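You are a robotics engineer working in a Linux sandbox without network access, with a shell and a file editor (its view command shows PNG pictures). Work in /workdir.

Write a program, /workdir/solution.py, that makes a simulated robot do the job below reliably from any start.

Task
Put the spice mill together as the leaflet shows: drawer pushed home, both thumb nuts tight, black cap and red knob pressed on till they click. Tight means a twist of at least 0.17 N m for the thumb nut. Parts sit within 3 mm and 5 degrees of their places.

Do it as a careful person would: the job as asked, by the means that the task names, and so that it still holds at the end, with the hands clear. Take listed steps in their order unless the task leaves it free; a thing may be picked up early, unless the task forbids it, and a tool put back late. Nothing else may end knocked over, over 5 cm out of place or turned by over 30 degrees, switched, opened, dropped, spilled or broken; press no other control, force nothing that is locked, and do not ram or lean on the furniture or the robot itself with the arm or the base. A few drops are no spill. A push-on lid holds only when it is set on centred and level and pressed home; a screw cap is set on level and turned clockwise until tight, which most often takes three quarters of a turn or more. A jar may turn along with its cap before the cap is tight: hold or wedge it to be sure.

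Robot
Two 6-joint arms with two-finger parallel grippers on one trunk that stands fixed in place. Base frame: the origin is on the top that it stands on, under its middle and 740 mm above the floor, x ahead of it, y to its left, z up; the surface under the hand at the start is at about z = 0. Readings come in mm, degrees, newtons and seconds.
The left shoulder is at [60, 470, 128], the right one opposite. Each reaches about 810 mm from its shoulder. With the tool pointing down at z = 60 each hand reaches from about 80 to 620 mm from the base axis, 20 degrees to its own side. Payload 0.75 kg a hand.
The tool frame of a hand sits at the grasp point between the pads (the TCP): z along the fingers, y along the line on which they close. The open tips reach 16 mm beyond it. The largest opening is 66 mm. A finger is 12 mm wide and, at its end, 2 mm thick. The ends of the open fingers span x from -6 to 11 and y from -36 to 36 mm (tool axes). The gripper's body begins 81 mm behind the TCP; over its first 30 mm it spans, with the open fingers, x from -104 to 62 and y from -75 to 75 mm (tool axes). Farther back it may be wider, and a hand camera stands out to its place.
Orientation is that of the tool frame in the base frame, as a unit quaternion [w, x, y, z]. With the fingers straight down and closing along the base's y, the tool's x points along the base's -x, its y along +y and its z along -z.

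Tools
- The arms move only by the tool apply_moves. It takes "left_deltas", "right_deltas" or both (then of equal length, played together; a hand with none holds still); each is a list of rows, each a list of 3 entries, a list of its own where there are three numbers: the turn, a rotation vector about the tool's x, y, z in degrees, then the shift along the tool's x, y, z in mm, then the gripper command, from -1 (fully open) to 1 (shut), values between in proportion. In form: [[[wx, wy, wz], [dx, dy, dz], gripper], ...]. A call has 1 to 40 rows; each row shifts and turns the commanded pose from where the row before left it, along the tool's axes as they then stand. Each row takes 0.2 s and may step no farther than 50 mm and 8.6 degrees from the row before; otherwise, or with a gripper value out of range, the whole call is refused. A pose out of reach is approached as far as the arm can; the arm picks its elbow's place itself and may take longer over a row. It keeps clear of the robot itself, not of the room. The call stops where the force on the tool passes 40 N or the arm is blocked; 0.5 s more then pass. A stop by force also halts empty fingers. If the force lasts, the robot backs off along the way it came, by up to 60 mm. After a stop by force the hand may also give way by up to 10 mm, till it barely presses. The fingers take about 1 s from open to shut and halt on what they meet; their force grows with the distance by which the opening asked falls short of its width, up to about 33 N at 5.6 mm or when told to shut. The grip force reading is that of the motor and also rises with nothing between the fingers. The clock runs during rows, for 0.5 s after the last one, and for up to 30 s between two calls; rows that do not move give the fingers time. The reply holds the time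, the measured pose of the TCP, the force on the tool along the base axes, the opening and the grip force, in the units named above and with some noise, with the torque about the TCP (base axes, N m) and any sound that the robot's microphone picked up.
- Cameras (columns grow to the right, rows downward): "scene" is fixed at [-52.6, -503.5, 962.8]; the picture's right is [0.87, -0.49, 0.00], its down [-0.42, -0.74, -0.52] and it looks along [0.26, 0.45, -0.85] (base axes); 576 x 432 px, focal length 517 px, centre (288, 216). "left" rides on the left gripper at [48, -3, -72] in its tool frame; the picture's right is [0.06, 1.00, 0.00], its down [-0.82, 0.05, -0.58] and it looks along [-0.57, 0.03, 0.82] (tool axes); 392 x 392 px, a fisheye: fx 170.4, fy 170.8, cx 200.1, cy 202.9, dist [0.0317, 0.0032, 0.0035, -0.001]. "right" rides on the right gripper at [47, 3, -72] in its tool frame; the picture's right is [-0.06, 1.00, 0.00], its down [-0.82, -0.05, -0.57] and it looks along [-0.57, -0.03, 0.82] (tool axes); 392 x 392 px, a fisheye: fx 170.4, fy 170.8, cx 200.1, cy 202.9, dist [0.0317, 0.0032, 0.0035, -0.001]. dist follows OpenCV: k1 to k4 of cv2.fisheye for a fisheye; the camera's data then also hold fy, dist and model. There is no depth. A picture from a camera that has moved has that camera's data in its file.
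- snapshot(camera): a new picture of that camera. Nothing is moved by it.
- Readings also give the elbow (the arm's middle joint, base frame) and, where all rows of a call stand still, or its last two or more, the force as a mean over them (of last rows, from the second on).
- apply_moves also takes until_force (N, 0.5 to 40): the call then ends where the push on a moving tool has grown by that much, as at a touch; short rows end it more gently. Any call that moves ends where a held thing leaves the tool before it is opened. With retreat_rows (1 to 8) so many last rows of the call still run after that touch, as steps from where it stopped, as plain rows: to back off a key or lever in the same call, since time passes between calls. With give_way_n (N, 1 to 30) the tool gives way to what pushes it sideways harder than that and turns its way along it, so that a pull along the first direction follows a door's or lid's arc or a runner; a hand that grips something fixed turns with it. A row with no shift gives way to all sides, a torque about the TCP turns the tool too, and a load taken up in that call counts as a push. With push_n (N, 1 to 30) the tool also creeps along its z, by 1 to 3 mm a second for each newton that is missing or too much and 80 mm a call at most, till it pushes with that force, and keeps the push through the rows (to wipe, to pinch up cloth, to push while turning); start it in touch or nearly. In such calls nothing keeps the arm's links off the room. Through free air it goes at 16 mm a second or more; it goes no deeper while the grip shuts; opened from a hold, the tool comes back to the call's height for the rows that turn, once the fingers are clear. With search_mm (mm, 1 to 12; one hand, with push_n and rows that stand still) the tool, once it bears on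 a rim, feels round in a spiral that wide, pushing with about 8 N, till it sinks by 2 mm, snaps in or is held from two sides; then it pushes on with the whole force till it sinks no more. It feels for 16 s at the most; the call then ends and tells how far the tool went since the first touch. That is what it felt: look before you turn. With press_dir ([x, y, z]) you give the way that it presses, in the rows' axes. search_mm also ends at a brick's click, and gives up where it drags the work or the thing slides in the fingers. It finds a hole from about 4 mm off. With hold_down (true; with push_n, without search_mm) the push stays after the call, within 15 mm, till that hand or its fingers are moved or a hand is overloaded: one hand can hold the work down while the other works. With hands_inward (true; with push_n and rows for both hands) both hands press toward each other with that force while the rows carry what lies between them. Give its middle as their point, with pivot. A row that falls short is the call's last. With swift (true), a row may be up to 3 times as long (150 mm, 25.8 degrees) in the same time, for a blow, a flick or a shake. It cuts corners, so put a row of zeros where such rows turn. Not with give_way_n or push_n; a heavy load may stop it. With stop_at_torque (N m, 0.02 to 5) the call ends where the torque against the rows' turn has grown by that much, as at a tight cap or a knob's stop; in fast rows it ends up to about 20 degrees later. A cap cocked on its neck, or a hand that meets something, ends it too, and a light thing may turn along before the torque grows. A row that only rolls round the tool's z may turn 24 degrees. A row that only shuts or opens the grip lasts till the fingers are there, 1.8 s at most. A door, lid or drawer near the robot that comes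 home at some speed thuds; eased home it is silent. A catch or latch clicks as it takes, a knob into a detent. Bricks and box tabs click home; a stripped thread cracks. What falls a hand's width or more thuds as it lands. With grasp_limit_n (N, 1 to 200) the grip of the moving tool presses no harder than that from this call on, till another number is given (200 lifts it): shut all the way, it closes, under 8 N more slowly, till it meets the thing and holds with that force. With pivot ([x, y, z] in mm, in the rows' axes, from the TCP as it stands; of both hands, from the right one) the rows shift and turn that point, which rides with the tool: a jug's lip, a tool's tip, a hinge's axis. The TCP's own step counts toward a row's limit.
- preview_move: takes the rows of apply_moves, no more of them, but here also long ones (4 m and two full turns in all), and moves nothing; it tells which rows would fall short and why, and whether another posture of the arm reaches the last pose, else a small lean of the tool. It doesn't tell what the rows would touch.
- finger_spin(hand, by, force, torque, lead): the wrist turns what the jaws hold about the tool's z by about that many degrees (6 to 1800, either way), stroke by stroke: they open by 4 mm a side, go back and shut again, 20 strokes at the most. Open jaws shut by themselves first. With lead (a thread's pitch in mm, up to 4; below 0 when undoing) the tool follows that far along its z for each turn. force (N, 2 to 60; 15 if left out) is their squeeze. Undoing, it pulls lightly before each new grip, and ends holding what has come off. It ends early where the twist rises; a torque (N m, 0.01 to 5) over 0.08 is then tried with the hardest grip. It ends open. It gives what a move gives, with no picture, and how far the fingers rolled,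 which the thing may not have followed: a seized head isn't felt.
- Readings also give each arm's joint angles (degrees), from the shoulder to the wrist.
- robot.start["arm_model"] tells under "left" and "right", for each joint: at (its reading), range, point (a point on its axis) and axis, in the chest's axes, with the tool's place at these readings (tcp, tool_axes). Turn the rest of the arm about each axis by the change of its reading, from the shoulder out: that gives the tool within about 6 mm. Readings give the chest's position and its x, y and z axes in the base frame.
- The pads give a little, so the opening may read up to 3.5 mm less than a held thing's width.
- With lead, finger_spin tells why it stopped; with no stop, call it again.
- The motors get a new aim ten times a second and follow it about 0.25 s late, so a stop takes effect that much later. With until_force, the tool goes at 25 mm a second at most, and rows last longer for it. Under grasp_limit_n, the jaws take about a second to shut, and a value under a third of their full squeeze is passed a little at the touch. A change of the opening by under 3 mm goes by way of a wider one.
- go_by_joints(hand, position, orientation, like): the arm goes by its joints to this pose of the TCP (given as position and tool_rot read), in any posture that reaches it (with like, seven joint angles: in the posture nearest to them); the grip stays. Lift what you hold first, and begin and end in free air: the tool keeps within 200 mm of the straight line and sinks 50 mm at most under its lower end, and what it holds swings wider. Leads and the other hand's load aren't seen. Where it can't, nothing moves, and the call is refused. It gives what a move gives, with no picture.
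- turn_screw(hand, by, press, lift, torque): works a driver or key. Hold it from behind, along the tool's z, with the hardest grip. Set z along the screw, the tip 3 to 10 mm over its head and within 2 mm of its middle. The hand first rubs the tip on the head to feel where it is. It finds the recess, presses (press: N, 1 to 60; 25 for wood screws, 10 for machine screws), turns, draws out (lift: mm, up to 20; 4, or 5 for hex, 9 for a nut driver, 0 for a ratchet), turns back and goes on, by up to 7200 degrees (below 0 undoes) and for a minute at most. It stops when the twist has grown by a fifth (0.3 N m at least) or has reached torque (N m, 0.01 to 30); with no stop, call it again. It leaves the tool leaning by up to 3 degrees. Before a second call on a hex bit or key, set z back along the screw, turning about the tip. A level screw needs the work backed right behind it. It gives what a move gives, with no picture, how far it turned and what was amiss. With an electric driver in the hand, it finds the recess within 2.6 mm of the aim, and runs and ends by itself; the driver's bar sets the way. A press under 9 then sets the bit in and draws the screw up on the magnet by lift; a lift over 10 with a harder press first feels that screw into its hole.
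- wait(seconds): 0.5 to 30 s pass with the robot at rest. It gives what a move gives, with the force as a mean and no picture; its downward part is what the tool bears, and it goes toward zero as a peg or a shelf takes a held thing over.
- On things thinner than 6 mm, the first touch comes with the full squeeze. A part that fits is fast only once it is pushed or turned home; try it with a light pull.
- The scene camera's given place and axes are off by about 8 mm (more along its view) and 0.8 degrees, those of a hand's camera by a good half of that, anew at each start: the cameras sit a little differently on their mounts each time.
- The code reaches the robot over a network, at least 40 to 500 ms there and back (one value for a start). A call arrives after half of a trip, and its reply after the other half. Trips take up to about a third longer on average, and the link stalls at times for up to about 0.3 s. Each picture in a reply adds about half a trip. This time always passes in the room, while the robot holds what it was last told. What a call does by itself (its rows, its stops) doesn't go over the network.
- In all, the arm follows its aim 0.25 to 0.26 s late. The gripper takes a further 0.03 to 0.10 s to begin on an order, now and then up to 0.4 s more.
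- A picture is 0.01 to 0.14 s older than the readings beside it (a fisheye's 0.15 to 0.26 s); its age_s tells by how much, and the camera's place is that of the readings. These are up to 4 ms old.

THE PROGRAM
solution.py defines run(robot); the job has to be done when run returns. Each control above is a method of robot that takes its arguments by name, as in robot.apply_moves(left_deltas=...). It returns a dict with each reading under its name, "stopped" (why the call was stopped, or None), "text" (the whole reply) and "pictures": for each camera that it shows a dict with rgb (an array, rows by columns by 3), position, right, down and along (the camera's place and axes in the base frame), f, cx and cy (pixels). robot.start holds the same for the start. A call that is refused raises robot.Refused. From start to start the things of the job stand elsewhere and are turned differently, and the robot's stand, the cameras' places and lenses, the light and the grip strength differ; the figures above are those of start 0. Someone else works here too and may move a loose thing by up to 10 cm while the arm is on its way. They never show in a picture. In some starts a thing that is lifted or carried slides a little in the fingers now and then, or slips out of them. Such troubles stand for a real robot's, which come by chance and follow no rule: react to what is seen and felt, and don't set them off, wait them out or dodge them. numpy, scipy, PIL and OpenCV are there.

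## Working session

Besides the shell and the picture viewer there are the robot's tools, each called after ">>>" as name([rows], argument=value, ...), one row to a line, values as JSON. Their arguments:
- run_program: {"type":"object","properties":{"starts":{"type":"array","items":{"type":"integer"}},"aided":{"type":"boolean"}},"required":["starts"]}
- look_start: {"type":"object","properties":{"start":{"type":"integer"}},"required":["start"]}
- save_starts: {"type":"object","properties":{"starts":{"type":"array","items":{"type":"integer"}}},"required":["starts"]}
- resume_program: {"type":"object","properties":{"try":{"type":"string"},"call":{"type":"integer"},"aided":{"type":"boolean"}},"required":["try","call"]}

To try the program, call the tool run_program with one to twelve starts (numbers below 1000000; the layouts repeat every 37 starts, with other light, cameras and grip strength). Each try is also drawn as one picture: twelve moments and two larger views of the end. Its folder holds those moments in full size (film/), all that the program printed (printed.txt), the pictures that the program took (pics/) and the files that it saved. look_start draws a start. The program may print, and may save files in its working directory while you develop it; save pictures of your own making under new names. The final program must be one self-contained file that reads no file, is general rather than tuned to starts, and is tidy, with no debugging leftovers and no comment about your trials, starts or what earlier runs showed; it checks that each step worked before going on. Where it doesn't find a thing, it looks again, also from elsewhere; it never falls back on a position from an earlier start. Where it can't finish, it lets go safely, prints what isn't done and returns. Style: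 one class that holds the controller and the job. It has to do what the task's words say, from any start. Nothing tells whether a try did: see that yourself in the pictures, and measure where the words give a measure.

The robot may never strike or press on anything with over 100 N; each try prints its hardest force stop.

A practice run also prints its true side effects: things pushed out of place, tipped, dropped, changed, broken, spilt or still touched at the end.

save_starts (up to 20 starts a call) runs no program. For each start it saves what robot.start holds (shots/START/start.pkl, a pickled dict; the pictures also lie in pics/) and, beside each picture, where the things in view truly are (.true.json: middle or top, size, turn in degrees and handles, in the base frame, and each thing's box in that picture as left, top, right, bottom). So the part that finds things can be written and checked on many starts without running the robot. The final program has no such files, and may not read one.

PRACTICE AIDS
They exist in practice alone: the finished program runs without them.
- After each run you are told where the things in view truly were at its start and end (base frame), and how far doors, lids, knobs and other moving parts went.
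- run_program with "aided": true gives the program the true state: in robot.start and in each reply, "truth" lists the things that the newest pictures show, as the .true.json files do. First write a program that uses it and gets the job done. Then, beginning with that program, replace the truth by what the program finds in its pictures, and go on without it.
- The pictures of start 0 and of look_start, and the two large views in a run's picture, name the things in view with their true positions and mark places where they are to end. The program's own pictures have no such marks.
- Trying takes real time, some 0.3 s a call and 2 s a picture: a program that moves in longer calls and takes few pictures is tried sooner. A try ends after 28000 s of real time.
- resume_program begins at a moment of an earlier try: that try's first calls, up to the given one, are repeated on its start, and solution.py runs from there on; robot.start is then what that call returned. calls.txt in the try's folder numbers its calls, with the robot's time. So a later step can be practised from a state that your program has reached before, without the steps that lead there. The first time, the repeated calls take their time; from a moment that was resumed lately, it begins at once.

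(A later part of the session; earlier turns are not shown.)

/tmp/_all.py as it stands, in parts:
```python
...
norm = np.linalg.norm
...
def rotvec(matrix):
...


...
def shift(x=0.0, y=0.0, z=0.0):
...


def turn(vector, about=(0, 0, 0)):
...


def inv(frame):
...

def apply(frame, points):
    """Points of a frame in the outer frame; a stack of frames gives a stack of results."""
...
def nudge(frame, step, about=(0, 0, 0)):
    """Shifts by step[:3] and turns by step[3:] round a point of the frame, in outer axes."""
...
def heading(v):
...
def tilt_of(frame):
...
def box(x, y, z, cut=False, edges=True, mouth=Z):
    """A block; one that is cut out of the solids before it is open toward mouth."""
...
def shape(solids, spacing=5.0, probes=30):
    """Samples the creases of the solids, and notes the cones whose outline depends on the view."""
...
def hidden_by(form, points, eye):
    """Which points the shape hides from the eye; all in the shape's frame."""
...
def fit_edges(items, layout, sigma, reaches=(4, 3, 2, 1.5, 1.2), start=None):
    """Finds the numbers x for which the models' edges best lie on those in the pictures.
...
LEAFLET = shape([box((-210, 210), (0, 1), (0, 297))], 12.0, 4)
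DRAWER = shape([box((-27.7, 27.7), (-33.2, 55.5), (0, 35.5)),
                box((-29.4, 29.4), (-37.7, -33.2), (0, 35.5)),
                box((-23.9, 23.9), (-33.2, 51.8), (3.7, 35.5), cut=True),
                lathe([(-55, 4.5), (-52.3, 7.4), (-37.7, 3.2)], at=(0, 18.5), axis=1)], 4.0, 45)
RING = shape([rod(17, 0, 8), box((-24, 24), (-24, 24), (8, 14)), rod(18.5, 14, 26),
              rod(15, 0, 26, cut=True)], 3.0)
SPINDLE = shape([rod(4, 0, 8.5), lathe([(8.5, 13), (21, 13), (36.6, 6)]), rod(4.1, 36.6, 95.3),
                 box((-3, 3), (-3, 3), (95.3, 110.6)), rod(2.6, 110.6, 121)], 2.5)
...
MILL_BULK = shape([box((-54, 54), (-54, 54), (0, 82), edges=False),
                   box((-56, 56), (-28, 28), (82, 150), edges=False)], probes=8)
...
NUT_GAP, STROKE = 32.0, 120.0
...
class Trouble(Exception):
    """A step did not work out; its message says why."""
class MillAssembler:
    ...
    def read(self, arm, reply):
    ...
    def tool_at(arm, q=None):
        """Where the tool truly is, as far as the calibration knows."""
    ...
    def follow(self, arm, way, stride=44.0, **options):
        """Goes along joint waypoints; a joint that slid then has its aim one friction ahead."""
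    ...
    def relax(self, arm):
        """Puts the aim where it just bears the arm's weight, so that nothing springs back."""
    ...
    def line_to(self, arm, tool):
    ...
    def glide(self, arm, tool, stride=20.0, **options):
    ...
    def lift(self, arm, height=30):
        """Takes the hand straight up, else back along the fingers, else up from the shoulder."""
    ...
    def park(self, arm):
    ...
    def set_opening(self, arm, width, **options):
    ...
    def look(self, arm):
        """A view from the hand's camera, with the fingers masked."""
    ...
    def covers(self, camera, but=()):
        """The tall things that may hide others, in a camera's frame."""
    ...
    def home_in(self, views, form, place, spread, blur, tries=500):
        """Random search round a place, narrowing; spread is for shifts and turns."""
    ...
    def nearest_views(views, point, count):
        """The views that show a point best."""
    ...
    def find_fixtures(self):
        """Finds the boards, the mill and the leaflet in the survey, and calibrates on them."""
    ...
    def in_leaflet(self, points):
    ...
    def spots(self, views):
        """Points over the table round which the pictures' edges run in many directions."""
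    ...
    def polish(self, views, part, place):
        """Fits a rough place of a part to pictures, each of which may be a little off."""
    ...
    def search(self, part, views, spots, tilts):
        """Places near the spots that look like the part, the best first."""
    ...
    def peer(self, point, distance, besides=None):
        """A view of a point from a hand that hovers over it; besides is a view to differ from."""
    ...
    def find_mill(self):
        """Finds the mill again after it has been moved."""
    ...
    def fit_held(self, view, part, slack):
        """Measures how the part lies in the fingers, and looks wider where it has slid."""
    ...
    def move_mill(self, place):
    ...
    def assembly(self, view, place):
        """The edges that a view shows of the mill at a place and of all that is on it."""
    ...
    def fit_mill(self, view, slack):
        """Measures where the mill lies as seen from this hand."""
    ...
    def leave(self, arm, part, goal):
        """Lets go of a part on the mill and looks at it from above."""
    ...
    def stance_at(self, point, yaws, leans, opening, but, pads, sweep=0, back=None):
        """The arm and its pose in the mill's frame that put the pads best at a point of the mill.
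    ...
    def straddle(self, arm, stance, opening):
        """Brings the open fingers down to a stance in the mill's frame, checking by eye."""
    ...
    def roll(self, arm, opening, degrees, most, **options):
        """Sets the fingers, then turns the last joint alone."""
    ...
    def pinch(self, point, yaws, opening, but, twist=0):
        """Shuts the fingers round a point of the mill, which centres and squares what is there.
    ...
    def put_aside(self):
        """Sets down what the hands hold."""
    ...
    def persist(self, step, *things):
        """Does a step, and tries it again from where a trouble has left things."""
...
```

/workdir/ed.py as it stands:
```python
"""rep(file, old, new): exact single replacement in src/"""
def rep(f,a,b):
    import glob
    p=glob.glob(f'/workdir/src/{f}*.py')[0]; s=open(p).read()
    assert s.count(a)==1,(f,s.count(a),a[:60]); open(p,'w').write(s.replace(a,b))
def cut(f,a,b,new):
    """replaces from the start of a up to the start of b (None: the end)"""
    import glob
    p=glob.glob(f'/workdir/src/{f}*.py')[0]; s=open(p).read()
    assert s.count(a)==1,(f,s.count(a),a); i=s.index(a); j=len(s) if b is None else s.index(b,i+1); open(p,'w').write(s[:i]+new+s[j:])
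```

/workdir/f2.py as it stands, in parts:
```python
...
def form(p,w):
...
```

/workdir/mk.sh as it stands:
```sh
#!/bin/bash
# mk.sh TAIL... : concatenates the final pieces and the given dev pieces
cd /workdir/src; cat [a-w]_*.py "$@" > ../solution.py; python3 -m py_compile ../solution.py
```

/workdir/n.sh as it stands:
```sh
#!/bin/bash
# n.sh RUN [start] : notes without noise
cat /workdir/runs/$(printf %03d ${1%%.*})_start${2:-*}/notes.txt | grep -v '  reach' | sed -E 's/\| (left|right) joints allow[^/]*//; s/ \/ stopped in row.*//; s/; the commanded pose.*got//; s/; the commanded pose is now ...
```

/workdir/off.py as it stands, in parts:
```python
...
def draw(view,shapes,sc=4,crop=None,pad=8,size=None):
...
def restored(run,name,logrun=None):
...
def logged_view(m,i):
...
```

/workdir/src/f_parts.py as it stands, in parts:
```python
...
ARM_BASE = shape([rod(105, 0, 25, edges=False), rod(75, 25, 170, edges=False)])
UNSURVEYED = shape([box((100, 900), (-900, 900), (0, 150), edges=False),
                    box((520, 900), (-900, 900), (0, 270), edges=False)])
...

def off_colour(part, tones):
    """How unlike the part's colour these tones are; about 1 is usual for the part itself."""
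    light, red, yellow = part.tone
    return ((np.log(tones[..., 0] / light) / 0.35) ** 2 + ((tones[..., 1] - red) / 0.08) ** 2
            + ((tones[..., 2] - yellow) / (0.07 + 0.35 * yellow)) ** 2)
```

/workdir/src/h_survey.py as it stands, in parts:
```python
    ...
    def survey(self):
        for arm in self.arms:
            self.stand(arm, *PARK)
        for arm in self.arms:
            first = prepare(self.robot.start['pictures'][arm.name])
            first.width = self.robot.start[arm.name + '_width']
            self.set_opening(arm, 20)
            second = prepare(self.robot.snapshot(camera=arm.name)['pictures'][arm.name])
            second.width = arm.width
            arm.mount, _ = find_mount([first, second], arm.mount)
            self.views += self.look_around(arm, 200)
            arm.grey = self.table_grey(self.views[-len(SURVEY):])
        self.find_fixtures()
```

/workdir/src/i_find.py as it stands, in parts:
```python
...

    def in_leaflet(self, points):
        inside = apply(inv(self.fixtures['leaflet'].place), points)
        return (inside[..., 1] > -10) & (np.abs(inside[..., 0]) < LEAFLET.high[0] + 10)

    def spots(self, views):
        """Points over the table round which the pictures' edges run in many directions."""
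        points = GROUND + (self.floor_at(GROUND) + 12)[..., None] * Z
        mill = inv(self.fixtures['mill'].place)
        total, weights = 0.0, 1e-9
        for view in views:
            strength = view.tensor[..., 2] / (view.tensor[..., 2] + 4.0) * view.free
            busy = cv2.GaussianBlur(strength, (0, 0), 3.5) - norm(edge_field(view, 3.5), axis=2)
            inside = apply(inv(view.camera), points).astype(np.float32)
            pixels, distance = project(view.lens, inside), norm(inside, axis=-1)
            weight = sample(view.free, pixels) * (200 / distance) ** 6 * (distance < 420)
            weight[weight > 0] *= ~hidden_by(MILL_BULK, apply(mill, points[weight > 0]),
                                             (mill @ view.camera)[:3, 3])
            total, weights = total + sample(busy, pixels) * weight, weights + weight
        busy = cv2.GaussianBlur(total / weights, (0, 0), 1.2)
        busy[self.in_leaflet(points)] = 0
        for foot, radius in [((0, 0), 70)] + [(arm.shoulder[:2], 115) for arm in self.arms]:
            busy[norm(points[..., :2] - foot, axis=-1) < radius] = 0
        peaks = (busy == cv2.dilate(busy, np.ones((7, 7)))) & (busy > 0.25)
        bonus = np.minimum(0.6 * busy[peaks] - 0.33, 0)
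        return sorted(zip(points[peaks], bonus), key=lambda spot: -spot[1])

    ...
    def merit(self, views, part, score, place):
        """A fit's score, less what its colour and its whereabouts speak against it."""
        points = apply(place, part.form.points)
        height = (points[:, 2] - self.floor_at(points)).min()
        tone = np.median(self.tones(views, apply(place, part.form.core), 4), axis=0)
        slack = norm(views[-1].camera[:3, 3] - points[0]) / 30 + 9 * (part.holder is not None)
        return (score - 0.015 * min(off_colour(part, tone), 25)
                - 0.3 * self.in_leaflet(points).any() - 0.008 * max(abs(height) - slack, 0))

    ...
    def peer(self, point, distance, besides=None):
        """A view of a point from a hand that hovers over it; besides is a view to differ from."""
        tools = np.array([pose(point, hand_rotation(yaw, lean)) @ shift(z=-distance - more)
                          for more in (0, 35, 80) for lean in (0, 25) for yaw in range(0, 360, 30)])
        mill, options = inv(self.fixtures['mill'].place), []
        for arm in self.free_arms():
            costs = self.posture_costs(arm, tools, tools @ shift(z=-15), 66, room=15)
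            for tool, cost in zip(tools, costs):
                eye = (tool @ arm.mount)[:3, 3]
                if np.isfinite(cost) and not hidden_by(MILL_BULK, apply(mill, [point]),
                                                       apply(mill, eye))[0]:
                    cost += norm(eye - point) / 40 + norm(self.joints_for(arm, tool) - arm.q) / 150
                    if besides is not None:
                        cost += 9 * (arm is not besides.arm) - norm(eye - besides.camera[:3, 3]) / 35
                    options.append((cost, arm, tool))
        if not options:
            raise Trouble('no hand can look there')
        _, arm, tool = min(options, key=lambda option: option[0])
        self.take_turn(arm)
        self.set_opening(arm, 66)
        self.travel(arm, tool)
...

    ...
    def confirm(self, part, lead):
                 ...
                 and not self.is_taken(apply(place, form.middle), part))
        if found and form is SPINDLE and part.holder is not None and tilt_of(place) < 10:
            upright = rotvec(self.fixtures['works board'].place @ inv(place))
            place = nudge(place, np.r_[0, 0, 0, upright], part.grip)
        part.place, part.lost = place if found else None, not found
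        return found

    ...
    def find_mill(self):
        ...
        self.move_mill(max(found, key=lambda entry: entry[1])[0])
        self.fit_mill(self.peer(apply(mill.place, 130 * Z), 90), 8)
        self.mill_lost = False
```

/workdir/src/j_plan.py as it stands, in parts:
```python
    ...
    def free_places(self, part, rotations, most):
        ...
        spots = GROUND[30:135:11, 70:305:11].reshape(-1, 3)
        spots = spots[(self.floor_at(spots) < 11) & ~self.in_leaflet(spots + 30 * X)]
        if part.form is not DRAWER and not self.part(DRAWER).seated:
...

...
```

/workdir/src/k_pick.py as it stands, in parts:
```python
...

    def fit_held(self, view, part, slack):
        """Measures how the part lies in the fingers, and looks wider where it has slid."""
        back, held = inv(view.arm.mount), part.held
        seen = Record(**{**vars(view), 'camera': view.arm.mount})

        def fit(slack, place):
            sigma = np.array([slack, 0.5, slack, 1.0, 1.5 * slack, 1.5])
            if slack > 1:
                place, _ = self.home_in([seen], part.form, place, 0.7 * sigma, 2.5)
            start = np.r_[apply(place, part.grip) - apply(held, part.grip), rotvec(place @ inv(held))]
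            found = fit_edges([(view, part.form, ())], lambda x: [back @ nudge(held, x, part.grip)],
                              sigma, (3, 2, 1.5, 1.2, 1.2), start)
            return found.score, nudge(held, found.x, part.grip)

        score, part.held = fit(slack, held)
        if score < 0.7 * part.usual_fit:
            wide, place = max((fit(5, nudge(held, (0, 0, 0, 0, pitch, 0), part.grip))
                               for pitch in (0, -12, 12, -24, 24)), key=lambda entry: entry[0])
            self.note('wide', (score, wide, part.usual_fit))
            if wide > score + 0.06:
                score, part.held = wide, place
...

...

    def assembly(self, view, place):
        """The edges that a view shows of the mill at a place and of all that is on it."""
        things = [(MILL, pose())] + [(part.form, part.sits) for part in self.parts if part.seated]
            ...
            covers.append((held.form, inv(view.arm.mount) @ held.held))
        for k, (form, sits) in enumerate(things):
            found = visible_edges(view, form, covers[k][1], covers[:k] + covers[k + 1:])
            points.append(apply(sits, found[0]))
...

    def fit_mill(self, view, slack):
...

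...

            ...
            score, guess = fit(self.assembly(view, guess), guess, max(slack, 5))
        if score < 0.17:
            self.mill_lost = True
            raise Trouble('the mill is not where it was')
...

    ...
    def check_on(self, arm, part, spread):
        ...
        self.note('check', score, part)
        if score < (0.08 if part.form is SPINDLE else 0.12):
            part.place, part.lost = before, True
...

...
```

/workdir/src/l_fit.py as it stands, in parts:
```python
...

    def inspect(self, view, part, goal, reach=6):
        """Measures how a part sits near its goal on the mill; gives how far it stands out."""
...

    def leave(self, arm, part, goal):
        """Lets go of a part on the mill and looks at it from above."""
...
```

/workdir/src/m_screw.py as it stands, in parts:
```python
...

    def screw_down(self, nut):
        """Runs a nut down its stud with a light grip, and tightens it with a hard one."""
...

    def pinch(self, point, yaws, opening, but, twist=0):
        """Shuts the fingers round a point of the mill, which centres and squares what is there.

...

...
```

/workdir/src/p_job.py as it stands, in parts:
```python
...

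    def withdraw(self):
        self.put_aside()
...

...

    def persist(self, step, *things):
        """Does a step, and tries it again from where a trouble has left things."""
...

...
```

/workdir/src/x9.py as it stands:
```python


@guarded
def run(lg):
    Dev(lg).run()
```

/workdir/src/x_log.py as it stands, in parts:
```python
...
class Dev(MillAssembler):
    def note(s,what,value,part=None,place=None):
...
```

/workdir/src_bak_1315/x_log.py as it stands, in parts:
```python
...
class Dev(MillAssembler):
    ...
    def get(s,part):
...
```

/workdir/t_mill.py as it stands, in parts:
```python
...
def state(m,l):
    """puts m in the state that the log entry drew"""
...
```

```bash
cd /workdir && W=140 ./n.sh 34 1 | awk '$1>=300 && $1<=366 || ($1=="call" && $2>=300 && $2<=366)' | grep -vE "check|held|shut" | head -40; W=140 ./n.sh 34 10 | awk '$1>=618 && $1<=715 || ($1=="call" && $2>=618 && $2<=715)' | head -50;  W=140 ./n.sh 34 6 | awk '$1>=445 && $1<=465 || ($1=="call" && $2>=445 && $2<=465)'
```

```text
301 p99 513s stroke 120.04 24.00 [ 2.29 -2.33 0.39] [ 0.11 -0.11 0.03]
303 p99 520s stroke 119.80 24.70 [ 2.04 -2.97 -0.25] [ 0.02 -0.11 0.02]
305 p99 525s stroke 120.20 23.00 [ 2.26 -2.18 -0.32] [ 0.11 -0.06 0.07]
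307 p99 531s stroke 119.76 23.50 [ 1.53 -4.24 -1.54] [-0.1 0. 0.05]
309 p99 537s stroke 120.11 24.20 [ 2.1 -2.9 -3.1] [-0.04 -0.11 0.05]
311 p99 542s stroke 119.71 24.80 [ 1.75 -3.36 -3.81] [-0.11 -0.13 0.01]
313 p99 548s stroke 120.18 23.20 [ 1.56 -4.16 -3.79] [-0.03 0.01 0.05]
315 p99 553s stroke 120.02 23.00 [ 1.56 -4.25 -3.2 ] [-0.11 -0.15 0.06]
317 p99 560s stroke 120.29 23.10 [ 1.55 -4.59 -3.72] [ 0.05 -0.03 0.06]
317 p99 560s TROUBLE the fingers came off the thumb nut
320 p99 564s stance 2.64 right [ 0.11 -0.09 -0.99] [-0.76 0.64 -0.14]
326 p101 573s straddle [ 0.18 0.9 17.89]
327 p101 575s close_in [ 0.32 0.98 -0.18]
330 p101 582s stroke 119.67 23.30 [ 0.75 -4.34 0.44] [-0.01 -0.05 0.04]
332 p101 588s stroke 119.83 24.60 [ 1.28 -3.31 0.68] [0.03 0.06 0.04]
334 p101 593s stroke 119.86 23.40 [-0.75 -6.91 -2.64] [-0.12 -0.14 0.02]
334 p101 593s TROUBLE the fingers came off the thumb nut
337 p101 598s stance 3.36 right [ 0.14 -0.02 -0.99] [-0.98 0.17 -0.14]
347 p103 613s straddle [ 0.09 -0.42 17.54]
348 p103 616s close_in [-0.38 1.33 -2.08]
351 p103 622s stroke 119.47 23.00 [ 1.73 -2. 2.04] [ 0. -0.25 0.05]
353 p103 627s stroke 119.75 23.30 [ 1.24 -1.84 1.3 ] [-0.19 -0.06 0.06]
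355 p103 633s stroke 120.17 24.50 [ 2. -1.38 2.12] [ 0.02 -0.08 0.01]
357 p103 640s stroke 120.14 23.50 [ 1.53 -1.92 1.22] [-0.33 -0.07 0.05]
 call 359 {'stop_at_torque': 0.12, 'grasp_limit_n': 12} STOP r7: the torque grew by the amount asked
359 p103 646s stroke 111.57 24.90 [ 0.31 -3.69 -0.72] [-0.25 -0.04 -0.06]
362 p104 649s thumb nut inspect 0.43 [-0.23 0.06 0.42 -0.93 -0.12 -0.03] true[-42.2 -0.5 142. ] y-113 t0
 call 363 {'stop_at_torque': 0.28, 'grasp_limit_n': 200} STOP r9: the torque grew by the amount asked
363 p104 654s tight -0.04 23.30 70.41
366 p104 658s plan 4.21 right True 30.00
619 p154 1077s stroke 119.89 23.30 [ 0.95 -2.15 -4.71] [ 0.01 -0.06 0.04]
621 p154 1083s stroke 119.81 23.70 [ 1.85 -0.9 -3.63] [ 0.05 -0.24 0.01]
623 p154 1088s stroke 120.16 25.10 [ 1.82 -1.03 -2.07] [ 0.09 -0.31 -0.03]
625 p154 1095s stroke 119.95 23.30 [ 1.25 -1.86 -3.45] [-0.26 -0.07 0.03]
627 p154 1101s stroke 120.20 23.80 [ 2.64 -0.62 -3.14] [-0.17 0.14 0.07]
629 p154 1107s stroke 119.76 25.00 [ 1.32 -1.62 -2.91] [ 0.1 -0.27 0. ]
631 p154 1113s stroke 119.93 23.20 [ 0.87 -2.3 -3.44] [ 0.07 -0.3 0.04]
633 p154 1120s stroke 120.06 24.00 [ 2.57 -0.8 -2.17] [-0.29 -0.01 0.05]
635 p154 1125s stroke 120.15 22.80 [ 1.13 -1.63 -4.92] [ 0.21 -0.24 -0.01]
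637 p154 1132s stroke 120.16 23.30 [ 2.61 -0.1 -4.68] [-0.04 0.11 0.06]
639 p154 1138s stroke 119.65 24.50 [ 1.85 -1.43 -3.82] [-0.03 -0.07 0.07]
641 p154 1144s stroke 120.23 22.90 [ 1.56 -1.23 -4.63] [ 0.2 -0.19 -0.03]
 call 643 {'stop_at_torque': 0.12, 'grasp_limit_n': 12} STOP r7: the torque grew by the amount asked
643 p154 1150s stroke 89.79 23.00 [ 6.19 0.91 -3.68] [-0.03 0.03 -0.05]
643 p154 1150s TROUBLE the fingers came off the thumb nut
646 p154 1154s stance 4.42 right [ 0.09 -0.15 -0.98] [-0.49 0.85 -0.17]
653 p156 1163s straddle [-1.15 0.11 22.29]
654 p156 1166s close_in [-3.01 0.39 -0.01]
 call 657 {'stop_at_torque': 0.12, 'grasp_limit_n': 12} STOP r4: the torque grew by the amount asked
657 p156 1171s stroke 17.42 23.70 [ 5.88 -4.18 -0.51] [-0.13 0.2 -0.01]
657 p156 1171s TROUBLE the fingers came off the thumb nut
660 p156 1175s stance 5.13 right [ 0.09 -0.15 -0.98] [-0.49 0.85 -0.17]
669 p158 1187s straddle [-1.67 -0.45 22.22]
673 p159 1192s straddle [-0.86 0.39 17.2 ]
674 p159 1195s close_in [ 1.02 -0.01 0.43]
 call 677 {'stop_at_torque': 0.12, 'grasp_limit_n': 12} STOP r5: the torque grew by the amount asked
677 p159 1201s stroke 64.98 20.50 [10.89 -0.98 -1.35] [0. 0.03 0.07]
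677 p159 1201s TROUBLE the fingers came off the thumb nut
680 p159 1205s stance 5.27 right [ 0.06 -0.16 -0.98] [-0.34 0.93 -0.17]
693 p161 1222s straddle [-1.88 -1.36 7.95]
703 p162 1235s straddle [ 0.67 -0.35 16.7 ]
704 p162 1238s close_in [0.8 0.45 4.35]
705 p162 1239s close_in [ 1.1 -0.24 0.58]
 call 708 {'stop_at_torque': 0.12, 'grasp_limit_n': 12} STOP r7: the torque grew by the amount asked
708 p162 1245s stroke 117.65 23.50 [ 0.98 -0.6 -0.29] [-0.02 -0.01 0.04]
711 p163 1248s thumb nut inspect 0.45 [ 0.31 -0.17 -0.35 -0.29 -0.74 -0. ] true[ 41.6 -0.3 142. ] y2 t0 true[-42.5 0.3 142. ] y-10 t0
 call 712 {'stop_at_torque': 0.28, 'grasp_limit_n': 200} STOP r9: the torque grew by the amount asked
712 p163 1252s tight -0.06 22.40 72.03
715 p163 1256s plan 0.96 right True -10.00
445 p117 831s TROUBLE the thumb nut does not get tight
447 p117 834s stance 1.31 left [ 0.07 -0. -1. ] [-1. -0. -0.07]
453 p119 843s straddle [-0.12 0.19 17.16]
454 p119 846s close_in [-0.16 -0.59 -1.11]
 call 457 {'stop_at_torque': 0.12, 'grasp_limit_n': 12} STOP r7: the torque grew by the amount asked
457 p119 852s stroke 83.48 23.20 [3.17 0.16 0.99] [ 0.12 0. -0.01]
460 p120 855s thumb nut inspect 0.37 [ 0.63 0.1 -0.82 -0.33 1.17 -0.34] true[-42.3 -0.4 142. ] y-174 t0
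461 p120 861s tight 0.34 22.10 82.34
464 p120 866s plan 2.25 right True 10.00
```

```bash
cd /workdir && cat > /tmp/fix1.py <<'EOF'
from ed import *
# 1 keep-out
rep('f_', "UNSURVEYED = shape(", "OTHER_WORK = shape([box((100, 900), (235, 700), (0, 130), edges=False)])\nUNSURVEYED = shape(")
rep('h_', "        self.find_fixtures()\n", """        self.find_fixtures()
        self.fixtures['other work'] = Record(form=OTHER_WORK,
                                             place=shift(y=self.fixtures['works board'].place[1, 3]))
""")
cut('i_', "    def in_leaflet(", "    def spots(", '''    def off_limits(self, points):
        """Which points lie in or behind the leaflet, or among the things of other work."""
        inside = apply(inv(self.fixtures['leaflet'].place), points)
        return ((inside[..., 1] > -10) & (np.abs(inside[..., 0]) < LEAFLET.high[0] + 10)
                | (points[..., 1] > self.fixtures['other work'].place[1, 3] + OTHER_WORK.low[1] - 5))

''')
rep('i_', "busy[self.in_leaflet(points)]", "busy[self.off_limits(points)]")
rep('i_', "self.in_leaflet(points).any()", "self.off_limits(points).any()")
rep('j_', "self.in_leaflet(", "self.off_limits(")
# peer: hiding is a cost
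rep('i_', """                if np.isfinite(cost) and not hidden_by(MILL_BULK, apply(mill, [point]),
                                                       apply(mill, eye))[0]:
                    cost += norm(eye - point) / 40""", """                if np.isfinite(cost):
                    cost += 30 * hidden_by(MILL_BULK, apply(mill, [point]), apply(mill, eye))[0]
                    cost += norm(eye - point) / 40""")
rep('i_', "self.peer(apply(mill.place, 130 * Z), 90)", "self.peer(apply(mill.place, 155 * Z), 75)")
# 6 spindle
cut('i_', "        if found and form is SPINDLE and part.holder", "        part.place, part.lost = place if found", """        if found and form is SPINDLE and part.holder is not None and tilt_of(place) < 10:
            upright = self.fixtures['works board'].place @ part.holder
            if norm(apply(upright, part.grip) - apply(place, part.grip)) < 20:
                place = upright
""")
rep('k_', "(0.08 if part.form is SPINDLE else 0.12)", "(0.04 if part.form is SPINDLE else 0.12)")
# 2 fit_held
cut('k_', "    def fit_held(", "        score, part.held = fit(slack, held)", '''    def fit_held(self, view, part, slack):
        """Measures how the part lies in the fingers, and looks wider where it has slid.

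        It slides up or down rather than across, so the fit is made in a frame that hangs plumb.
        """
        down = -self.tool_at(view.arm)[2, :3]
        plumb = turn(-Y * heading(down[[2, 0]]))
        seen, held = Record(**{**vars(view), 'camera': plumb @ view.arm.mount}), plumb @ part.held
        back = inv(seen.camera)

        def fit(slack, place):
            sigma = np.array([0.4 + 0.2 * slack, 0.5, slack, 1.0, 1.5 * slack, 1.5])
            if slack > 1:
                place, _ = self.home_in([seen], part.form, place, 0.7 * sigma, 2.5)
            start = np.r_[apply(place, part.grip) - apply(held, part.grip), rotvec(place @ inv(held))]
            found = fit_edges([(view, part.form, ())], lambda x: [back @ nudge(held, x, part.grip)],
                              sigma, (3, 2, 1.5, 1.2, 1.2), start)
            return found.score, inv(plumb) @ nudge(held, found.x, part.grip)

''')
# 5 mill presence
rep('k_', '''    def assembly(self, view, place):
        """The edges that a view shows of the mill at a place and of all that is on it."""''', '''    def assembly(self, view, place, bare=False):
        """The edges that a view shows of the mill at a place and, unless bare, of what is on it."""''')
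rep('k_', "        for k, (form, sits) in enumerate(things):\n", "        for k, (form, sits) in enumerate(things[:1] if bare else things):\n")
rep('k_', "        if score < 0.17:\n", "        if score < 0.17 and fit(self.assembly(view, guess, True), guess, max(slack, 5))[0] < 0.16:\n")
# 3 presence
cut('l_', "    def inspect(", "    def leave(", '''    def fit_seated(self, view, part, goal, reach):
        """Measures how a part sits near its goal on the mill; says whether it is seen there."""
        part.sits, part.seated = goal, True
        self.fit_mill(view, 3)
        mill, out = self.fixtures['mill'].place, way_out(part)
        back, item = inv(view.camera) @ mill, (view, part.form, self.covers(view.camera, [part]))
        found = max((fit_edges([item], lambda x: [back @ nudge(goal, x)],
                               np.r_[1 + 0.5 * reach * np.abs(out), 1.5, 1.5, 5], (2, 1.5, 1.2, 1.2),
                               np.r_[way * out, 0, 0, 0]) for way in range(0, reach + 1, 3)),
                    key=lambda fit: fit.score - 0.006 * min(abs(fit.x[:3] @ out), 6))
        part.sits = nudge(goal, found.x)
        self.move_mill(mill)
        self.note('inspect', (found.score, found.x), part)
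        return found.score > {'spindle': 0.05, 'thumb nut': 0.2}.get(part.name, 0.15)

    def inspect(self, view, part, goal, reach=6):
        """How far a part stands out of its seat; looks from elsewhere if the view does not tell."""
        top = apply(self.fixtures['mill'].place @ goal, part.form.high * Z)
        for looks_left in (2, 1, 0):
            if self.fit_seated(view, part, goal, reach):
                return (part.sits - part.seat)[:3, 3] @ way_out(part)
            if looks_left:
                view = self.peer(top, 60, view)
        part.seated, part.lost = False, True
        raise Trouble('the %s is not on the mill' % part.name)

''')
rep('f_', "def off_colour(", '''def way_out(part):
    """The direction in which a part comes off the mill."""
    return -Y if part.form is DRAWER else Z


def off_colour(''')
# 4 screw
cut('m_', "    def screw_down(", "    def pinch(", '''    def wind_back(self, arm, stance, degrees):
        """Turns the open fingers to so far before a stance, and undoes the hand's drift from it."""
        goal = self.line_to(arm, self.fixtures['mill'].place @ stance)[-1] - degrees * np.eye(6)[5]
        self.roll(arm, NUT_GAP, goal[5] - arm.q[5], 24)
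        drift = (self.tool_at(arm) - self.tool_at(arm, goal))[:3, 3]
        if norm(drift * (1, 1, 0.7)) > 2.2:
            self.follow(arm, [goal], 8)
            self.note('   recentre', (drift, (self.tool_at(arm) - self.tool_at(arm, goal))[:3, 3]))

    def screw_down(self, nut):
        """Runs a nut down its stud with a light grip, and tightens it twice with a hard one."""
        arm, stance = self.stance_at(apply(nut.seat, 12 * Z), range(0, 360, 10), range(0, 17, 2),
                                     NUT_GAP, [nut], (1.5, 0, 10.5), STROKE / 2)
        self.straddle(arm, stance, NUT_GAP)
        down, tightened, misses = False, 0, 0
        for _ in range(40):
            self.wind_back(arm, stance, 15 if down else STROKE / 2)
            if down:
                reply = self.roll(arm, 0, 30, 2, stop_at_torque=0.28, grasp_limit_n=200)
            else:
                reply = self.roll(arm, 0, STROKE, 22, stop_at_torque=0.12, grasp_limit_n=12)
            stopped, missed = bool(reply['stopped']), abs(arm.width - nut.width) > 5
            tightened, misses = tightened + (down and stopped and not missed), misses + missed
            self.note('stroke', (down, stopped, arm.width, (inv(self.fixtures['mill'].place @ stance) @ self.tool_at(arm))[:3, 3], -arm.torque @ self.tool_at(arm)[:3, 2]))
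            if down or stopped or missed:
                self.relax(arm)
                self.wind_back(arm, stance, 0)
                seen = self.fit_seated(self.look(arm), nut, nut.seat, 6)
                if tightened == 2 or misses == 3 or not seen:
                    break
                down = stopped and (nut.sits - nut.seat)[2, 3] < 2
        self.set_opening(arm, NUT_GAP, grasp_limit_n=200)
        self.glide(arm, self.tool_at(arm) @ shift(z=-30), 10)
        if self.inspect(self.look(arm), nut, nut.seat) > 2 or tightened < 2:
            raise Trouble('the %s does not get tight' % nut.name)

''')
# 7 withdraw
cut('p_', "    def withdraw(", "    def persist(", '''    def raise_hands(self):
        """Opens the fingers where they are shut on something fixed, and lifts hands that are low."""
        for arm in self.arms:
            if self.tool_at(arm)[2, 3] < 225:
                self.relax(arm)
                if arm.holding is None and arm.grip == 1:
                    self.set_opening(arm, min(arm.width + 9, 66))
                self.lift(arm, 45)

    def withdraw(self):
        self.mill_lost = False
        self.raise_hands()
        self.put_aside()
        for arm in sorted(self.arms, key=lambda arm: arm.side * self.tool_at(arm)[1, 3]):
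            self.park(arm)

    def recover(self, regrip):
        """Gets the hands clear after a trouble, and finds the mill if it has been moved."""
        held = [arm.holding for arm in self.arms if arm.holding is not None]
        for part in held:
            part.holder = None
        self.raise_hands()
        if self.mill_lost:
            self.find_mill()
        if regrip and not any(part.form is SPINDLE for part in held):
            self.put_aside()

''')
EOF
python3 /tmp/fix1.py && ./mk.sh x_log.py x9.py && cat > /tmp/t5.py <<'EOF'
import sys; sys.path.insert(0,'/workdir')
from t_mill import *
m=restored('034_start23','3','34.23'); 
l=m.d['log'][82]; print(l['tag']); arm,M=state(m,l)
for i in (82,83):
    l=m.d['log'][i]; m.read(arm,l['read']); m.robot.l=l; v=m.look(arm)
    for bare in (False,True):
        e=m.assembly(v,M,bare); back=inv(v.camera)
        f=fit_edges([(v,e,())],lambda x:[back@nudge(M,x,e.middle)],2*np.array([2,2,2,.5,.5,.7]),(4,3,2,1.5,1.2)); print(i,bare,f.score,f.counts,f.x)
EOF
python3 /tmp/t5.py; W=200 ./n.sh 34 7 | head -12
```

```text
measure
82 False 0.19635838134831615 [438] [ 0.01  0.13  0.24 -0.08 -0.04  0.01]
82 True 0.359592436177641 [200] [-0.15 -0.48  0.09  0.39 -0.01  0.07]
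83 False 0.15618357729781754 [419] [ 0.38  0.3   1.23 -0.4  -0.    0.04]
83 True 0.3161249452338848 [181] [ 0.22  0.11  1.37 -0.33 -0.17 -0.06]
44 p18 56s ring burr first 0.06 @[202.7 588.9 24.2] t92.3 err[-225. 522. 11.] T0 y41
47 p19 62s ring burr first -0.02 @[ 509. -257.8 8.6] t168.2 err[ 81. -325. -4.] T0 y19
49 p20 64s ring burr first 0.02 @[ 426.1 -269.8 26. ] t54.4 err[ -2. -337. 13.] T0 y21
56 p23 77s ring burr first 0.13 @[269.2 549.9 16.8] t160.1 err[-159. 483. 4.] T0 y23
 call 57 {} STOP r8: the force on the tool passed its limit at 48 N (the readings are from after the stop) / stops so far: 1, the hardest at 48 N
57 p23 80s TROUBLE the left hand met something on its way
61 p24 97s ring burr first 0.25 @[196.6 586.4 21.5] t66.5 err[-231. 519. 9.] T0 y2
63 p25 105s ring burr second 0.09 @[198.9 583.3 27.5] t56.4 err[-229. 516. 14.] T0 y18
65 p26 111s ring burr first 0.38 @[427.3 69.6 12.6] t1.2 err[-1. 3. -0.] T0 y0
67 p27 118s ring burr second 0.54 @[427.6 69.7 13.9] t0.5 err[-0. 3. 1.] T0 y-0
69 p28 122s hopper first 0.61 @[478.7 354.9 31.5] t24.3 err[-0. 3. 2.] T24
71 p29 129s hopper second 0.53 @[478.7 355. 31.7] t24.4 err[-0. 3. 2.] T24
```

```bash
cd /workdir && cat > /tmp/t6.py <<'EOF'
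import sys; sys.path.insert(0,'/workdir')
from off import *
m=restored('034_start7','0','34.7'); 
m.fixtures['other work'] = Record(form=OTHER_WORK,place=shift(y=m.fixtures['works board'].place[1, 3]))
for a in m.arms: a.holding=None
views=[logged_view(m,i) for i in list(range(1,9))+list(range(10,18))]
for p in m.parts: print(p.name,apply(p.place,p.form.middle)); 
ring=m.part(RING); P=ring.place; c=apply(P,RING.middle)
print('leaflet',m.fixtures['leaflet'].place[:3,3], m.off_limits(apply(P,RING.points)).mean(), apply(inv(m.fixtures['leaflet'].place),apply(P,RING.points))[:,1].max())
sp=m.spots(views); print([(s.round(),round(b,2)) for s,b in sp if norm((s-c)[:2])<60])
near=m.nearest_views(views,c,3); print([views.index(v) for v in near] if 0 else [[v is w for w in views].index(True) for v in near])
print(m.polish(near,ring,P)[0])
ims=[draw(v,[(RING,inv(v.camera)@P)],pad=40,size=380) for v in near]
cv2.imwrite('v/a.png',np.hstack([cv2.resize(i,(380,380)) for i in ims]))
for p in m.parts:
    if p.form.reach<RING.reach and p.holder is None: p.place=None
ring.place=None
print([apply(l,RING.middle).round() for l in m.search(ring,views,sp,(0,))])
EOF
python3 /tmp/t6.py
```

```text
drawer [189.45 191.09  33.87]
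ring burr [427.59  69.74  13.92]
spindle [393.2  184.61  65.73]
hopper [478.68 355.    31.69]
bridge [347.12 303.04  29.82]
thumb nut [ 506.7  -260.3     5.99]
thumb nut [ 327.99 -264.58   17.48]
spacer [ 475.73 -426.07    9.88]
crank [ 354.6  -319.43   22.7 ]
red knob [ 222.16 -279.58   18.84]
black cap [ 466.49 -274.8     5.59]
leaflet [488.71   3.55   0.  ] 0.0 -28.030524104506753
[(array([451.,  79.,  12.]), np.float32(-0.08)), (array([439.,  46.,  12.]), np.float32(-0.12)), (array([418.,  94.,  12.]), np.float32(-0.12)), (array([403.,  58.,  12.]), np.float32(-0.14))]
[6, 7, 2]
0.12408605440071174
[array([427.,  70.,  11.]), array([ 498., -266.,    8.]), array([ 442., -272.,   13.]), array([ 227., -279.,   10.]), array([ 472., -414.,   12.])]
```

View /workdir/v/a.png

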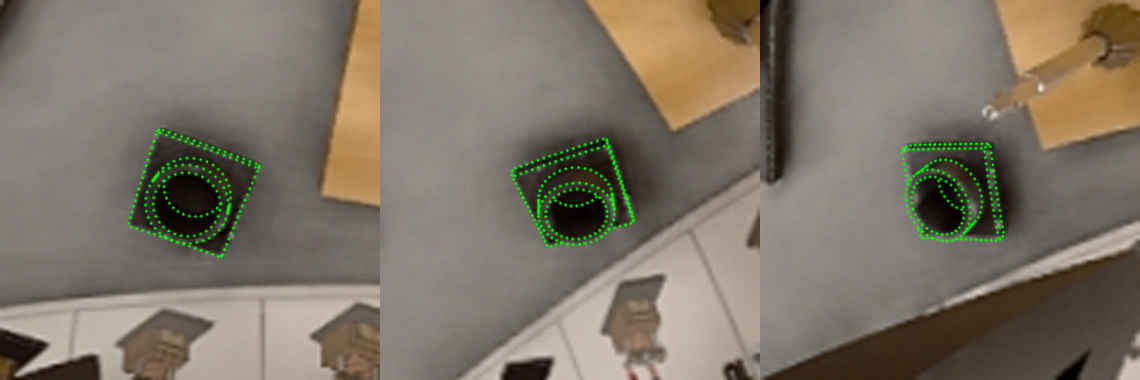

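>>> run_program(starts=[4,9,14,15,19,23], aided=true)

```text
start 4: the program ran to its end; ended at 1611 s after 898 calls; force stops 0; side effects: none; picture: runs/035_start4/film.png
truly, at the start (base frame, mm): spice mill body middle [360.0, -44.0, 74.0], turned -166.0 degrees; mill drawer middle [190.0, 139.0, 26.0], turned -69.0 degrees; ring burr middle [236.0, 413.0, 17.0], turned 99.0 degrees; burr spindle middle [416.0, 189.0, 67.0], turned -95.0 degrees; copper hopper middle [309.0, 118.0, 23.0], turned 152.0 degrees; mill bridge middle [367.0, 307.0, 29.0], turned -95.0 degrees; spacer collar middle [292.0, -290.0, 19.0], turned 51.0 degrees; mill crank middle [444.0, -425.0, 17.0], turned 162.0 degrees; thumb nut middle [320.0, -187.0, 7.0], turned -147.0 degrees; thumb nut middle [471.0, -313.0, 7.0], turned -81.0 degrees; spindle cap middle [289.0, -338.0, 18.0], turned -99.0 degrees; crank knob middle [217.0, -196.0, 18.0], turned -25.0 degrees; mill crank board middle [340.0, -310.0, 5.0], turned -90.0 degrees; spice mill leaflet middle [616.0, -22.0, 133.0], turned -90.0 degrees; mill works board middle [348.0, 266.0, 12.0], turned -95.0 degrees
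truly, at the end (base frame, mm): spice mill body middle [363.0, -52.0, 74.0], turned -172.0 degrees; mill drawer middle [365.0, -63.0, 33.0], turned -171.0 degrees; ring burr middle [367.0, -79.0, 80.0], turned 8.0 degrees; burr spindle middle [368.0, -79.0, 117.0], turned -81.0 degrees; copper hopper middle [368.0, -79.0, 104.0], turned -105.0 degrees; mill bridge middle [368.0, -79.0, 131.0], turned -170.0 degrees; spacer collar middle [368.0, -78.0, 144.0], turned 85.0 degrees; mill crank middle [334.0, -83.0, 161.0], turned -172.0 degrees; thumb nut middle [408.0, -73.0, 142.0], turned -141.0 degrees; thumb nut middle [325.0, -85.0, 142.0], turned -16.0 degrees; spindle cap middle [368.0, -78.0, 176.0], turned -25.0 degrees; crank knob middle [298.0, -88.0, 172.0], turned 56.0 degrees; shipping label middle [245.0, 570.0, 75.0], turned -90.0 degrees; label feeder middle [271.0, 570.0, 38.0], turned -90.0 degrees; mill crank board middle [340.0, -310.0, 5.0], turned -90.0 degrees; marmalade jar middle [120.0, 625.0, 26.0], turned -90.0 degrees
truly, parts that move: brown carton back top flap turns from 90 (shut) to 0 (open) degrees: 0 at the start, 0 to 0 on the way, 0 at the end
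The spice mill is put together.

start 9: the program ran to its end; ended at 1376 s after 894 calls; force stops 0; side effects: none; picture: runs/035_start9/film.png
truly, at the start (base frame, mm): spice mill body middle [397.0, 42.0, 74.0], turned -87.0 degrees; mill drawer middle [231.0, 181.0, 35.0], turned -174.0 degrees; ring burr middle [391.0, 472.0, 13.0], turned 1.0 degrees; burr spindle middle [401.0, 230.0, 67.0], turned -87.0 degrees; copper hopper middle [486.0, 340.0, 26.0], turned 100.0 degrees; mill bridge middle [335.0, 339.0, 29.0], turned -87.0 degrees; spacer collar middle [219.0, -366.0, 9.0], turned -164.0 degrees; mill crank middle [354.0, -100.0, 11.0], turned -90.0 degrees; thumb nut middle [192.0, -225.0, 7.0], turned 13.0 degrees; thumb nut middle [448.0, -371.0, 7.0], turned -144.0 degrees; spindle cap middle [210.0, -145.0, 8.0], turned -103.0 degrees; crank knob middle [225.0, -306.0, 18.0], turned 72.0 degrees; spice mill leaflet middle [618.0, 117.0, 133.0], turned -90.0 degrees; mill crank board middle [340.0, -260.0, 5.0], turned -90.0 degrees; mill works board middle [322.0, 296.0, 12.0], turned -87.0 degrees
truly, at the end (base frame, mm): spice mill body middle [400.0, 41.0, 74.0], turned -85.0 degrees; mill drawer middle [411.0, 41.0, 33.0], turned -85.0 degrees; ring burr middle [427.0, 43.0, 80.0], turned -175.0 degrees; burr spindle middle [427.0, 42.0, 117.0], turned -175.0 degrees; copper hopper middle [427.0, 42.0, 104.0], turned 148.0 degrees; mill bridge middle [428.0, 42.0, 131.0], turned 96.0 degrees; spacer collar middle [427.0, 42.0, 145.0], turned 115.0 degrees; mill crank middle [431.0, 7.0, 161.0], turned -83.0 degrees; thumb nut middle [423.0, 85.0, 142.0], turned 47.0 degrees; thumb nut middle [431.0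, 1.0, 142.0], turned 131.0 degrees; spindle cap middle [428.0, 41.0, 176.0], turned -46.0 degrees; crank knob middle [436.0, -29.0, 171.0], turned -43.0 degrees; mill works board middle [322.0, 296.0, 12.0], turned -87.0 degrees; mill crank board middle [340.0, -260.0, 5.0], turned -90.0 degrees
The spice mill is put together.

start 14: the program ran to its end; ended at 980 s after 673 calls; force stops 0; side effects: none; picture: runs/035_start14/film.png
truly, at the start (base frame, mm): spice mill body middle [328.0, -38.0, 74.0], turned -106.0 degrees; mill drawer middle [143.0, 254.0, 28.0], turned 71.0 degrees; ring burr middle [459.0, 296.0, 13.0], turned 43.0 degrees; burr spindle middle [366.0, 222.0, 67.0], turned -99.0 degrees; copper hopper middle [294.0, 101.0, 23.0], turned 105.0 degrees; mill bridge middle [324.0, 342.0, 29.0], turned -99.0 degrees; spacer collar middle [424.0, -389.0, 9.0], turned 13.0 degrees; mill crank middle [144.0, -75.0, 11.0], turned -166.0 degrees; thumb nut middle [378.0, -302.0, 12.0], turned -43.0 degrees; thumb nut middle [429.0, -316.0, 7.0], turned 20.0 degrees; spindle cap middle [324.0, -234.0, 18.0], turned -144.0 degrees; crank knob middle [154.0, -183.0, 18.0], turned 103.0 degrees; mill crank board middle [292.0, -260.0, 5.0], turned -91.0 degrees; spice mill leaflet middle [556.0, 34.0, 133.0], turned -91.0 degrees; mill works board middle [302.0, 302.0, 12.0], turned -99.0 degrees
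truly, at the end (base frame, mm): spice mill body middle [334.0, -50.0, 74.0], turned -100.0 degrees; mill drawer middle [345.0, -52.0, 33.0], turned -100.0 degrees; ring burr middle [362.0, -56.0, 85.0], turned 170.0 degrees; burr spindle middle [330.0, -52.0, 125.0], turned 172.0 degrees; copper hopper middle [445.0, -110.0, 27.0], turned -176.0 degrees; mill bridge middle [324.0, 342.0, 29.0], turned -99.0 degrees; spacer collar middle [424.0, -389.0, 9.0], turned 13.0 degrees; mill crank middle [144.0, -75.0, 11.0], turned -166.0 degrees; thumb nut middle [378.0, -302.0, 12.0], turned -43.0 degrees; thumb nut middle [429.0, -316.0, 7.0], turned 20.0 degrees; spindle cap middle [324.0, -234.0, 18.0], turned -144.0 degrees; crank knob middle [154.0, -183.0, 18.0], turned 103.0 degrees; shipping label middle [195.0, 620.0, 75.0], turned -90.0 degrees; label feeder middle [221.0, 620.0, 38.0], turned -90.0 degrees; mill works board middle [302.0, 302.0, 12.0], turned -99.0 degrees; mill crank board middle [292.0, -260.0, 5.0], turned -91.0 degrees
truly, parts that move: second window handle turns from 0 (shut) to 90 (open) degrees: 0 at the start, 0 to 0 on the way, 0 at the end
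Stopped, because no hand gets a hold of the hopper.
Not done: hopper, bridge, thumb nut, thumb nut, spacer, crank, red knob, black cap.

start 15: the program ran to its end; ended at 1293 s after 833 calls; force stops 0; side effects: none; picture: runs/035_start15/film.png
truly, at the start (base frame, mm): spice mill body middle [306.0, -10.0, 74.0], turned -12.0 degrees; mill drawer middle [472.0, 376.0, 32.0], turned 129.0 degrees; ring burr middle [362.0, 167.0, 30.0], turned 141.0 degrees; burr spindle middle [442.0, 192.0, 67.0], turned -84.0 degrees; copper hopper middle [214.0, 282.0, 23.0], turned -71.0 degrees; mill bridge middle [371.0, 298.0, 29.0], turned -84.0 degrees; spacer collar middle [318.0, -432.0, 9.0], turned 90.0 degrees; thumb nut middle [235.0, -439.0, 7.0], turned 50.0 degrees; thumb nut middle [204.0, -266.0, 12.0], turned 52.0 degrees; spindle cap middle [276.0, -369.0, 18.0], turned -66.0 degrees; crank knob middle [429.0, -232.0, 18.0], turned -169.0 degrees; shipping label middle [245.0, 570.0, 75.0], turned -90.0 degrees; label feeder middle [271.0, 570.0, 38.0], turned -90.0 degrees; mill crank board middle [296.0, -296.0, 5.0], turned -82.0 degrees; marmalade jar middle [120.0, 625.0, 26.0], turned -90.0 degrees; mill works board middle [360.0, 253.0, 12.0], turned -84.0 degrees
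truly, at the end (base frame, mm): spice mill body middle [306.0, -12.0, 74.0], turned -11.0 degrees; mill drawer middle [309.0, -1.0, 33.0], turned -12.0 degrees; ring burr middle [312.0, 15.0, 80.0], turned -11.0 degrees; copper hopper middle [312.0, 15.0, 104.0], turned 38.0 degrees; mill bridge middle [312.0, 16.0, 131.0], turned 169.0 degrees; mill crank middle [347.0, 8.0, 161.0], turned -13.0 degrees; thumb nut middle [270.0, 24.0, 142.0], turned -129.0 degrees; thumb nut middle [353.0, 7.0, 142.0], turned 151.0 degrees; spindle cap middle [314.0, 15.0, 176.0], turned 79.0 degrees; crank knob middle [383.0, 0.0, 171.0], turned -36.0 degrees; shipping label middle [245.0, 570.0, 75.0], turned -90.0 degrees; label feeder middle [271.0, 570.0, 38.0], turned -90.0 degrees; mill crank board middle [296.0, -296.0, 5.0], turned -82.0 degrees; marmalade jar middle [120.0, 625.0, 26.0], turned -90.0 degrees; mill works board middle [360.0, 253.0, 12.0], turned -84.0 degrees; brown carton back top flap middle [204.0, 815.0, 12.0], turned to 0.0 degrees (shut 90.0, open 0.0)
truly, parts that move: brown carton back top flap turns from 90 (shut) to 0 (open) degrees: 0 at the start, 0 to 0 on the way, 0 at the end
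The spice mill is put together.

start 19: the program ran to its end; ended at 2289 s after 1129 calls; force stops 0; side effects: none; picture: runs/035_start19/film.png
truly, at the start (base frame, mm): spice mill body middle [295.0, 62.0, 74.0], turned -91.0 degrees; mill drawer middle [262.0, 224.0, 30.0], turned -138.0 degrees; ring burr middle [131.0, 245.0, 13.0], turned 104.0 degrees; burr spindle middle [379.0, 283.0, 67.0], turned -97.0 degrees; copper hopper middle [361.0, 503.0, 30.0], turned -6.0 degrees; mill bridge middle [333.0, 402.0, 29.0], turned -97.0 degrees; spacer collar middle [239.0, -193.0, 19.0], turned -160.0 degrees; mill crank middle [164.0, -209.0, 11.0], turned -143.0 degrees; thumb nut middle [128.0, 131.0, 7.0], turned -34.0 degrees; thumb nut middle [343.0, -358.0, 7.0], turned -97.0 degrees; spindle cap middle [234.0, -77.0, 8.0], turned -58.0 degrees; crank knob middle [432.0, 41.0, 18.0], turned 24.0 degrees; mill crank board middle [299.0, -227.0, 5.0], turned -85.0 degrees; spice mill leaflet middle [565.0, 77.0, 133.0], turned -89.0 degrees; mill works board middle [312.0, 361.0, 12.0], turned -97.0 degrees
truly, at the end (base frame, mm): spice mill body middle [295.0, 62.0, 74.0], turned -90.0 degrees; mill drawer middle [305.0, 61.0, 33.0], turned -91.0 degrees; ring burr middle [323.0, 61.0, 80.0], turned 90.0 degrees; burr spindle middle [323.0, 62.0, 117.0], turned 89.0 degrees; copper hopper middle [323.0, 61.0, 104.0], turned 159.0 degrees; mill bridge middle [322.0, 62.0, 132.0], turned -92.0 degrees; spacer collar middle [239.0, -193.0, 19.0], turned -160.0 degrees; mill crank middle [164.0, -209.0, 11.0], turned -143.0 degrees; thumb nut middle [128.0, 131.0, 7.0], turned -34.0 degrees; thumb nut middle [322.0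, 19.0, 143.0], turned 57.0 degrees; spindle cap middle [234.0, -77.0, 8.0], turned -58.0 degrees; crank knob middle [432.0, 41.0, 18.0], turned 24.0 degrees; mill works board middle [312.0, 361.0, 12.0], turned -97.0 degrees; shipping label middle [195.0, 670.0, 75.0], turned -90.0 degrees; label feeder middle [221.0, 670.0, 38.0], turned -90.0 degrees; mill crank board middle [299.0, -227.0, 5.0], turned -85.0 degrees
Stopped, because the thumb nut does not get tight.
Not done: thumb nut, thumb nut, spacer, crank, red knob, black cap.

start 23: the program ran to its end; ended at 513 s after 315 calls; force stops 0; side effects: none; picture: runs/035_start23/film.png
truly, at the start (base frame, mm): spice mill body middle [364.0, 22.0, 74.0], turned -108.0 degrees; mill drawer middle [203.0, 227.0, 30.0], turned 130.0 degrees; ring burr middle [321.0, 206.0, 30.0], turned -100.0 degrees; burr spindle middle [415.0, 200.0, 67.0], turned -90.0 degrees; copper hopper middle [262.0, 427.0, 23.0], turned -57.0 degrees; mill bridge middle [355.0, 313.0, 29.0], turned -90.0 degrees; spacer collar middle [463.0, -405.0, 8.0], turned -86.0 degrees; mill crank middle [223.0, -84.0, 11.0], turned 90.0 degrees; thumb nut middle [375.0, -134.0, 7.0], turned 104.0 degrees; thumb nut middle [220.0, -276.0, 7.0], turned 83.0 degrees; spindle cap middle [323.0, -422.0, 18.0], turned 179.0 degrees; crank knob middle [204.0, -393.0, 18.0], turned -47.0 degrees; mill crank board middle [356.0, -354.0, 5.0], turned -87.0 degrees; mill works board middle [340.0, 270.0, 12.0], turned -90.0 degrees; spice mill leaflet middle [591.0, -4.0, 133.0], turned -88.0 degrees
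truly, at the end (base frame, mm): spice mill body middle [365.0, 21.0, 74.0], turned -107.0 degrees; mill drawer middle [376.0, 18.0, 33.0], turned -107.0 degrees; ring burr middle [231.0, -23.0, 13.0], turned -115.0 degrees; burr spindle middle [415.0, 200.0, 67.0], turned -90.0 degrees; mill bridge middle [355.0, 313.0, 29.0], turned -90.0 degrees; spacer collar middle [463.0, -405.0, 8.0], turned -86.0 degrees; mill crank middle [222.0, -87.0, 11.0], turned 91.0 degrees; thumb nut middle [375.0, -134.0, 7.0], turned 104.0 degrees; thumb nut middle [220.0, -276.0, 7.0], turned 83.0 degrees; spindle cap middle [323.0, -422.0, 18.0], turned 179.0 degrees; crank knob middle [204.0, -393.0, 18.0], turned -47.0 degrees; shipping label middle [245.0, 570.0, 75.0], turned -90.0 degrees; label feeder middle [271.0, 570.0, 38.0], turned -90.0 degrees; mill crank board middle [356.0, -354.0, 5.0], turned -87.0 degrees; mill works board middle [340.0, 270.0, 12.0], turned -90.0 degrees
Stopped, because the fingers missed the ring burr.
Not done: ring burr, spindle, hopper, bridge, thumb nut, thumb nut, spacer, crank, red knob, black cap.
```

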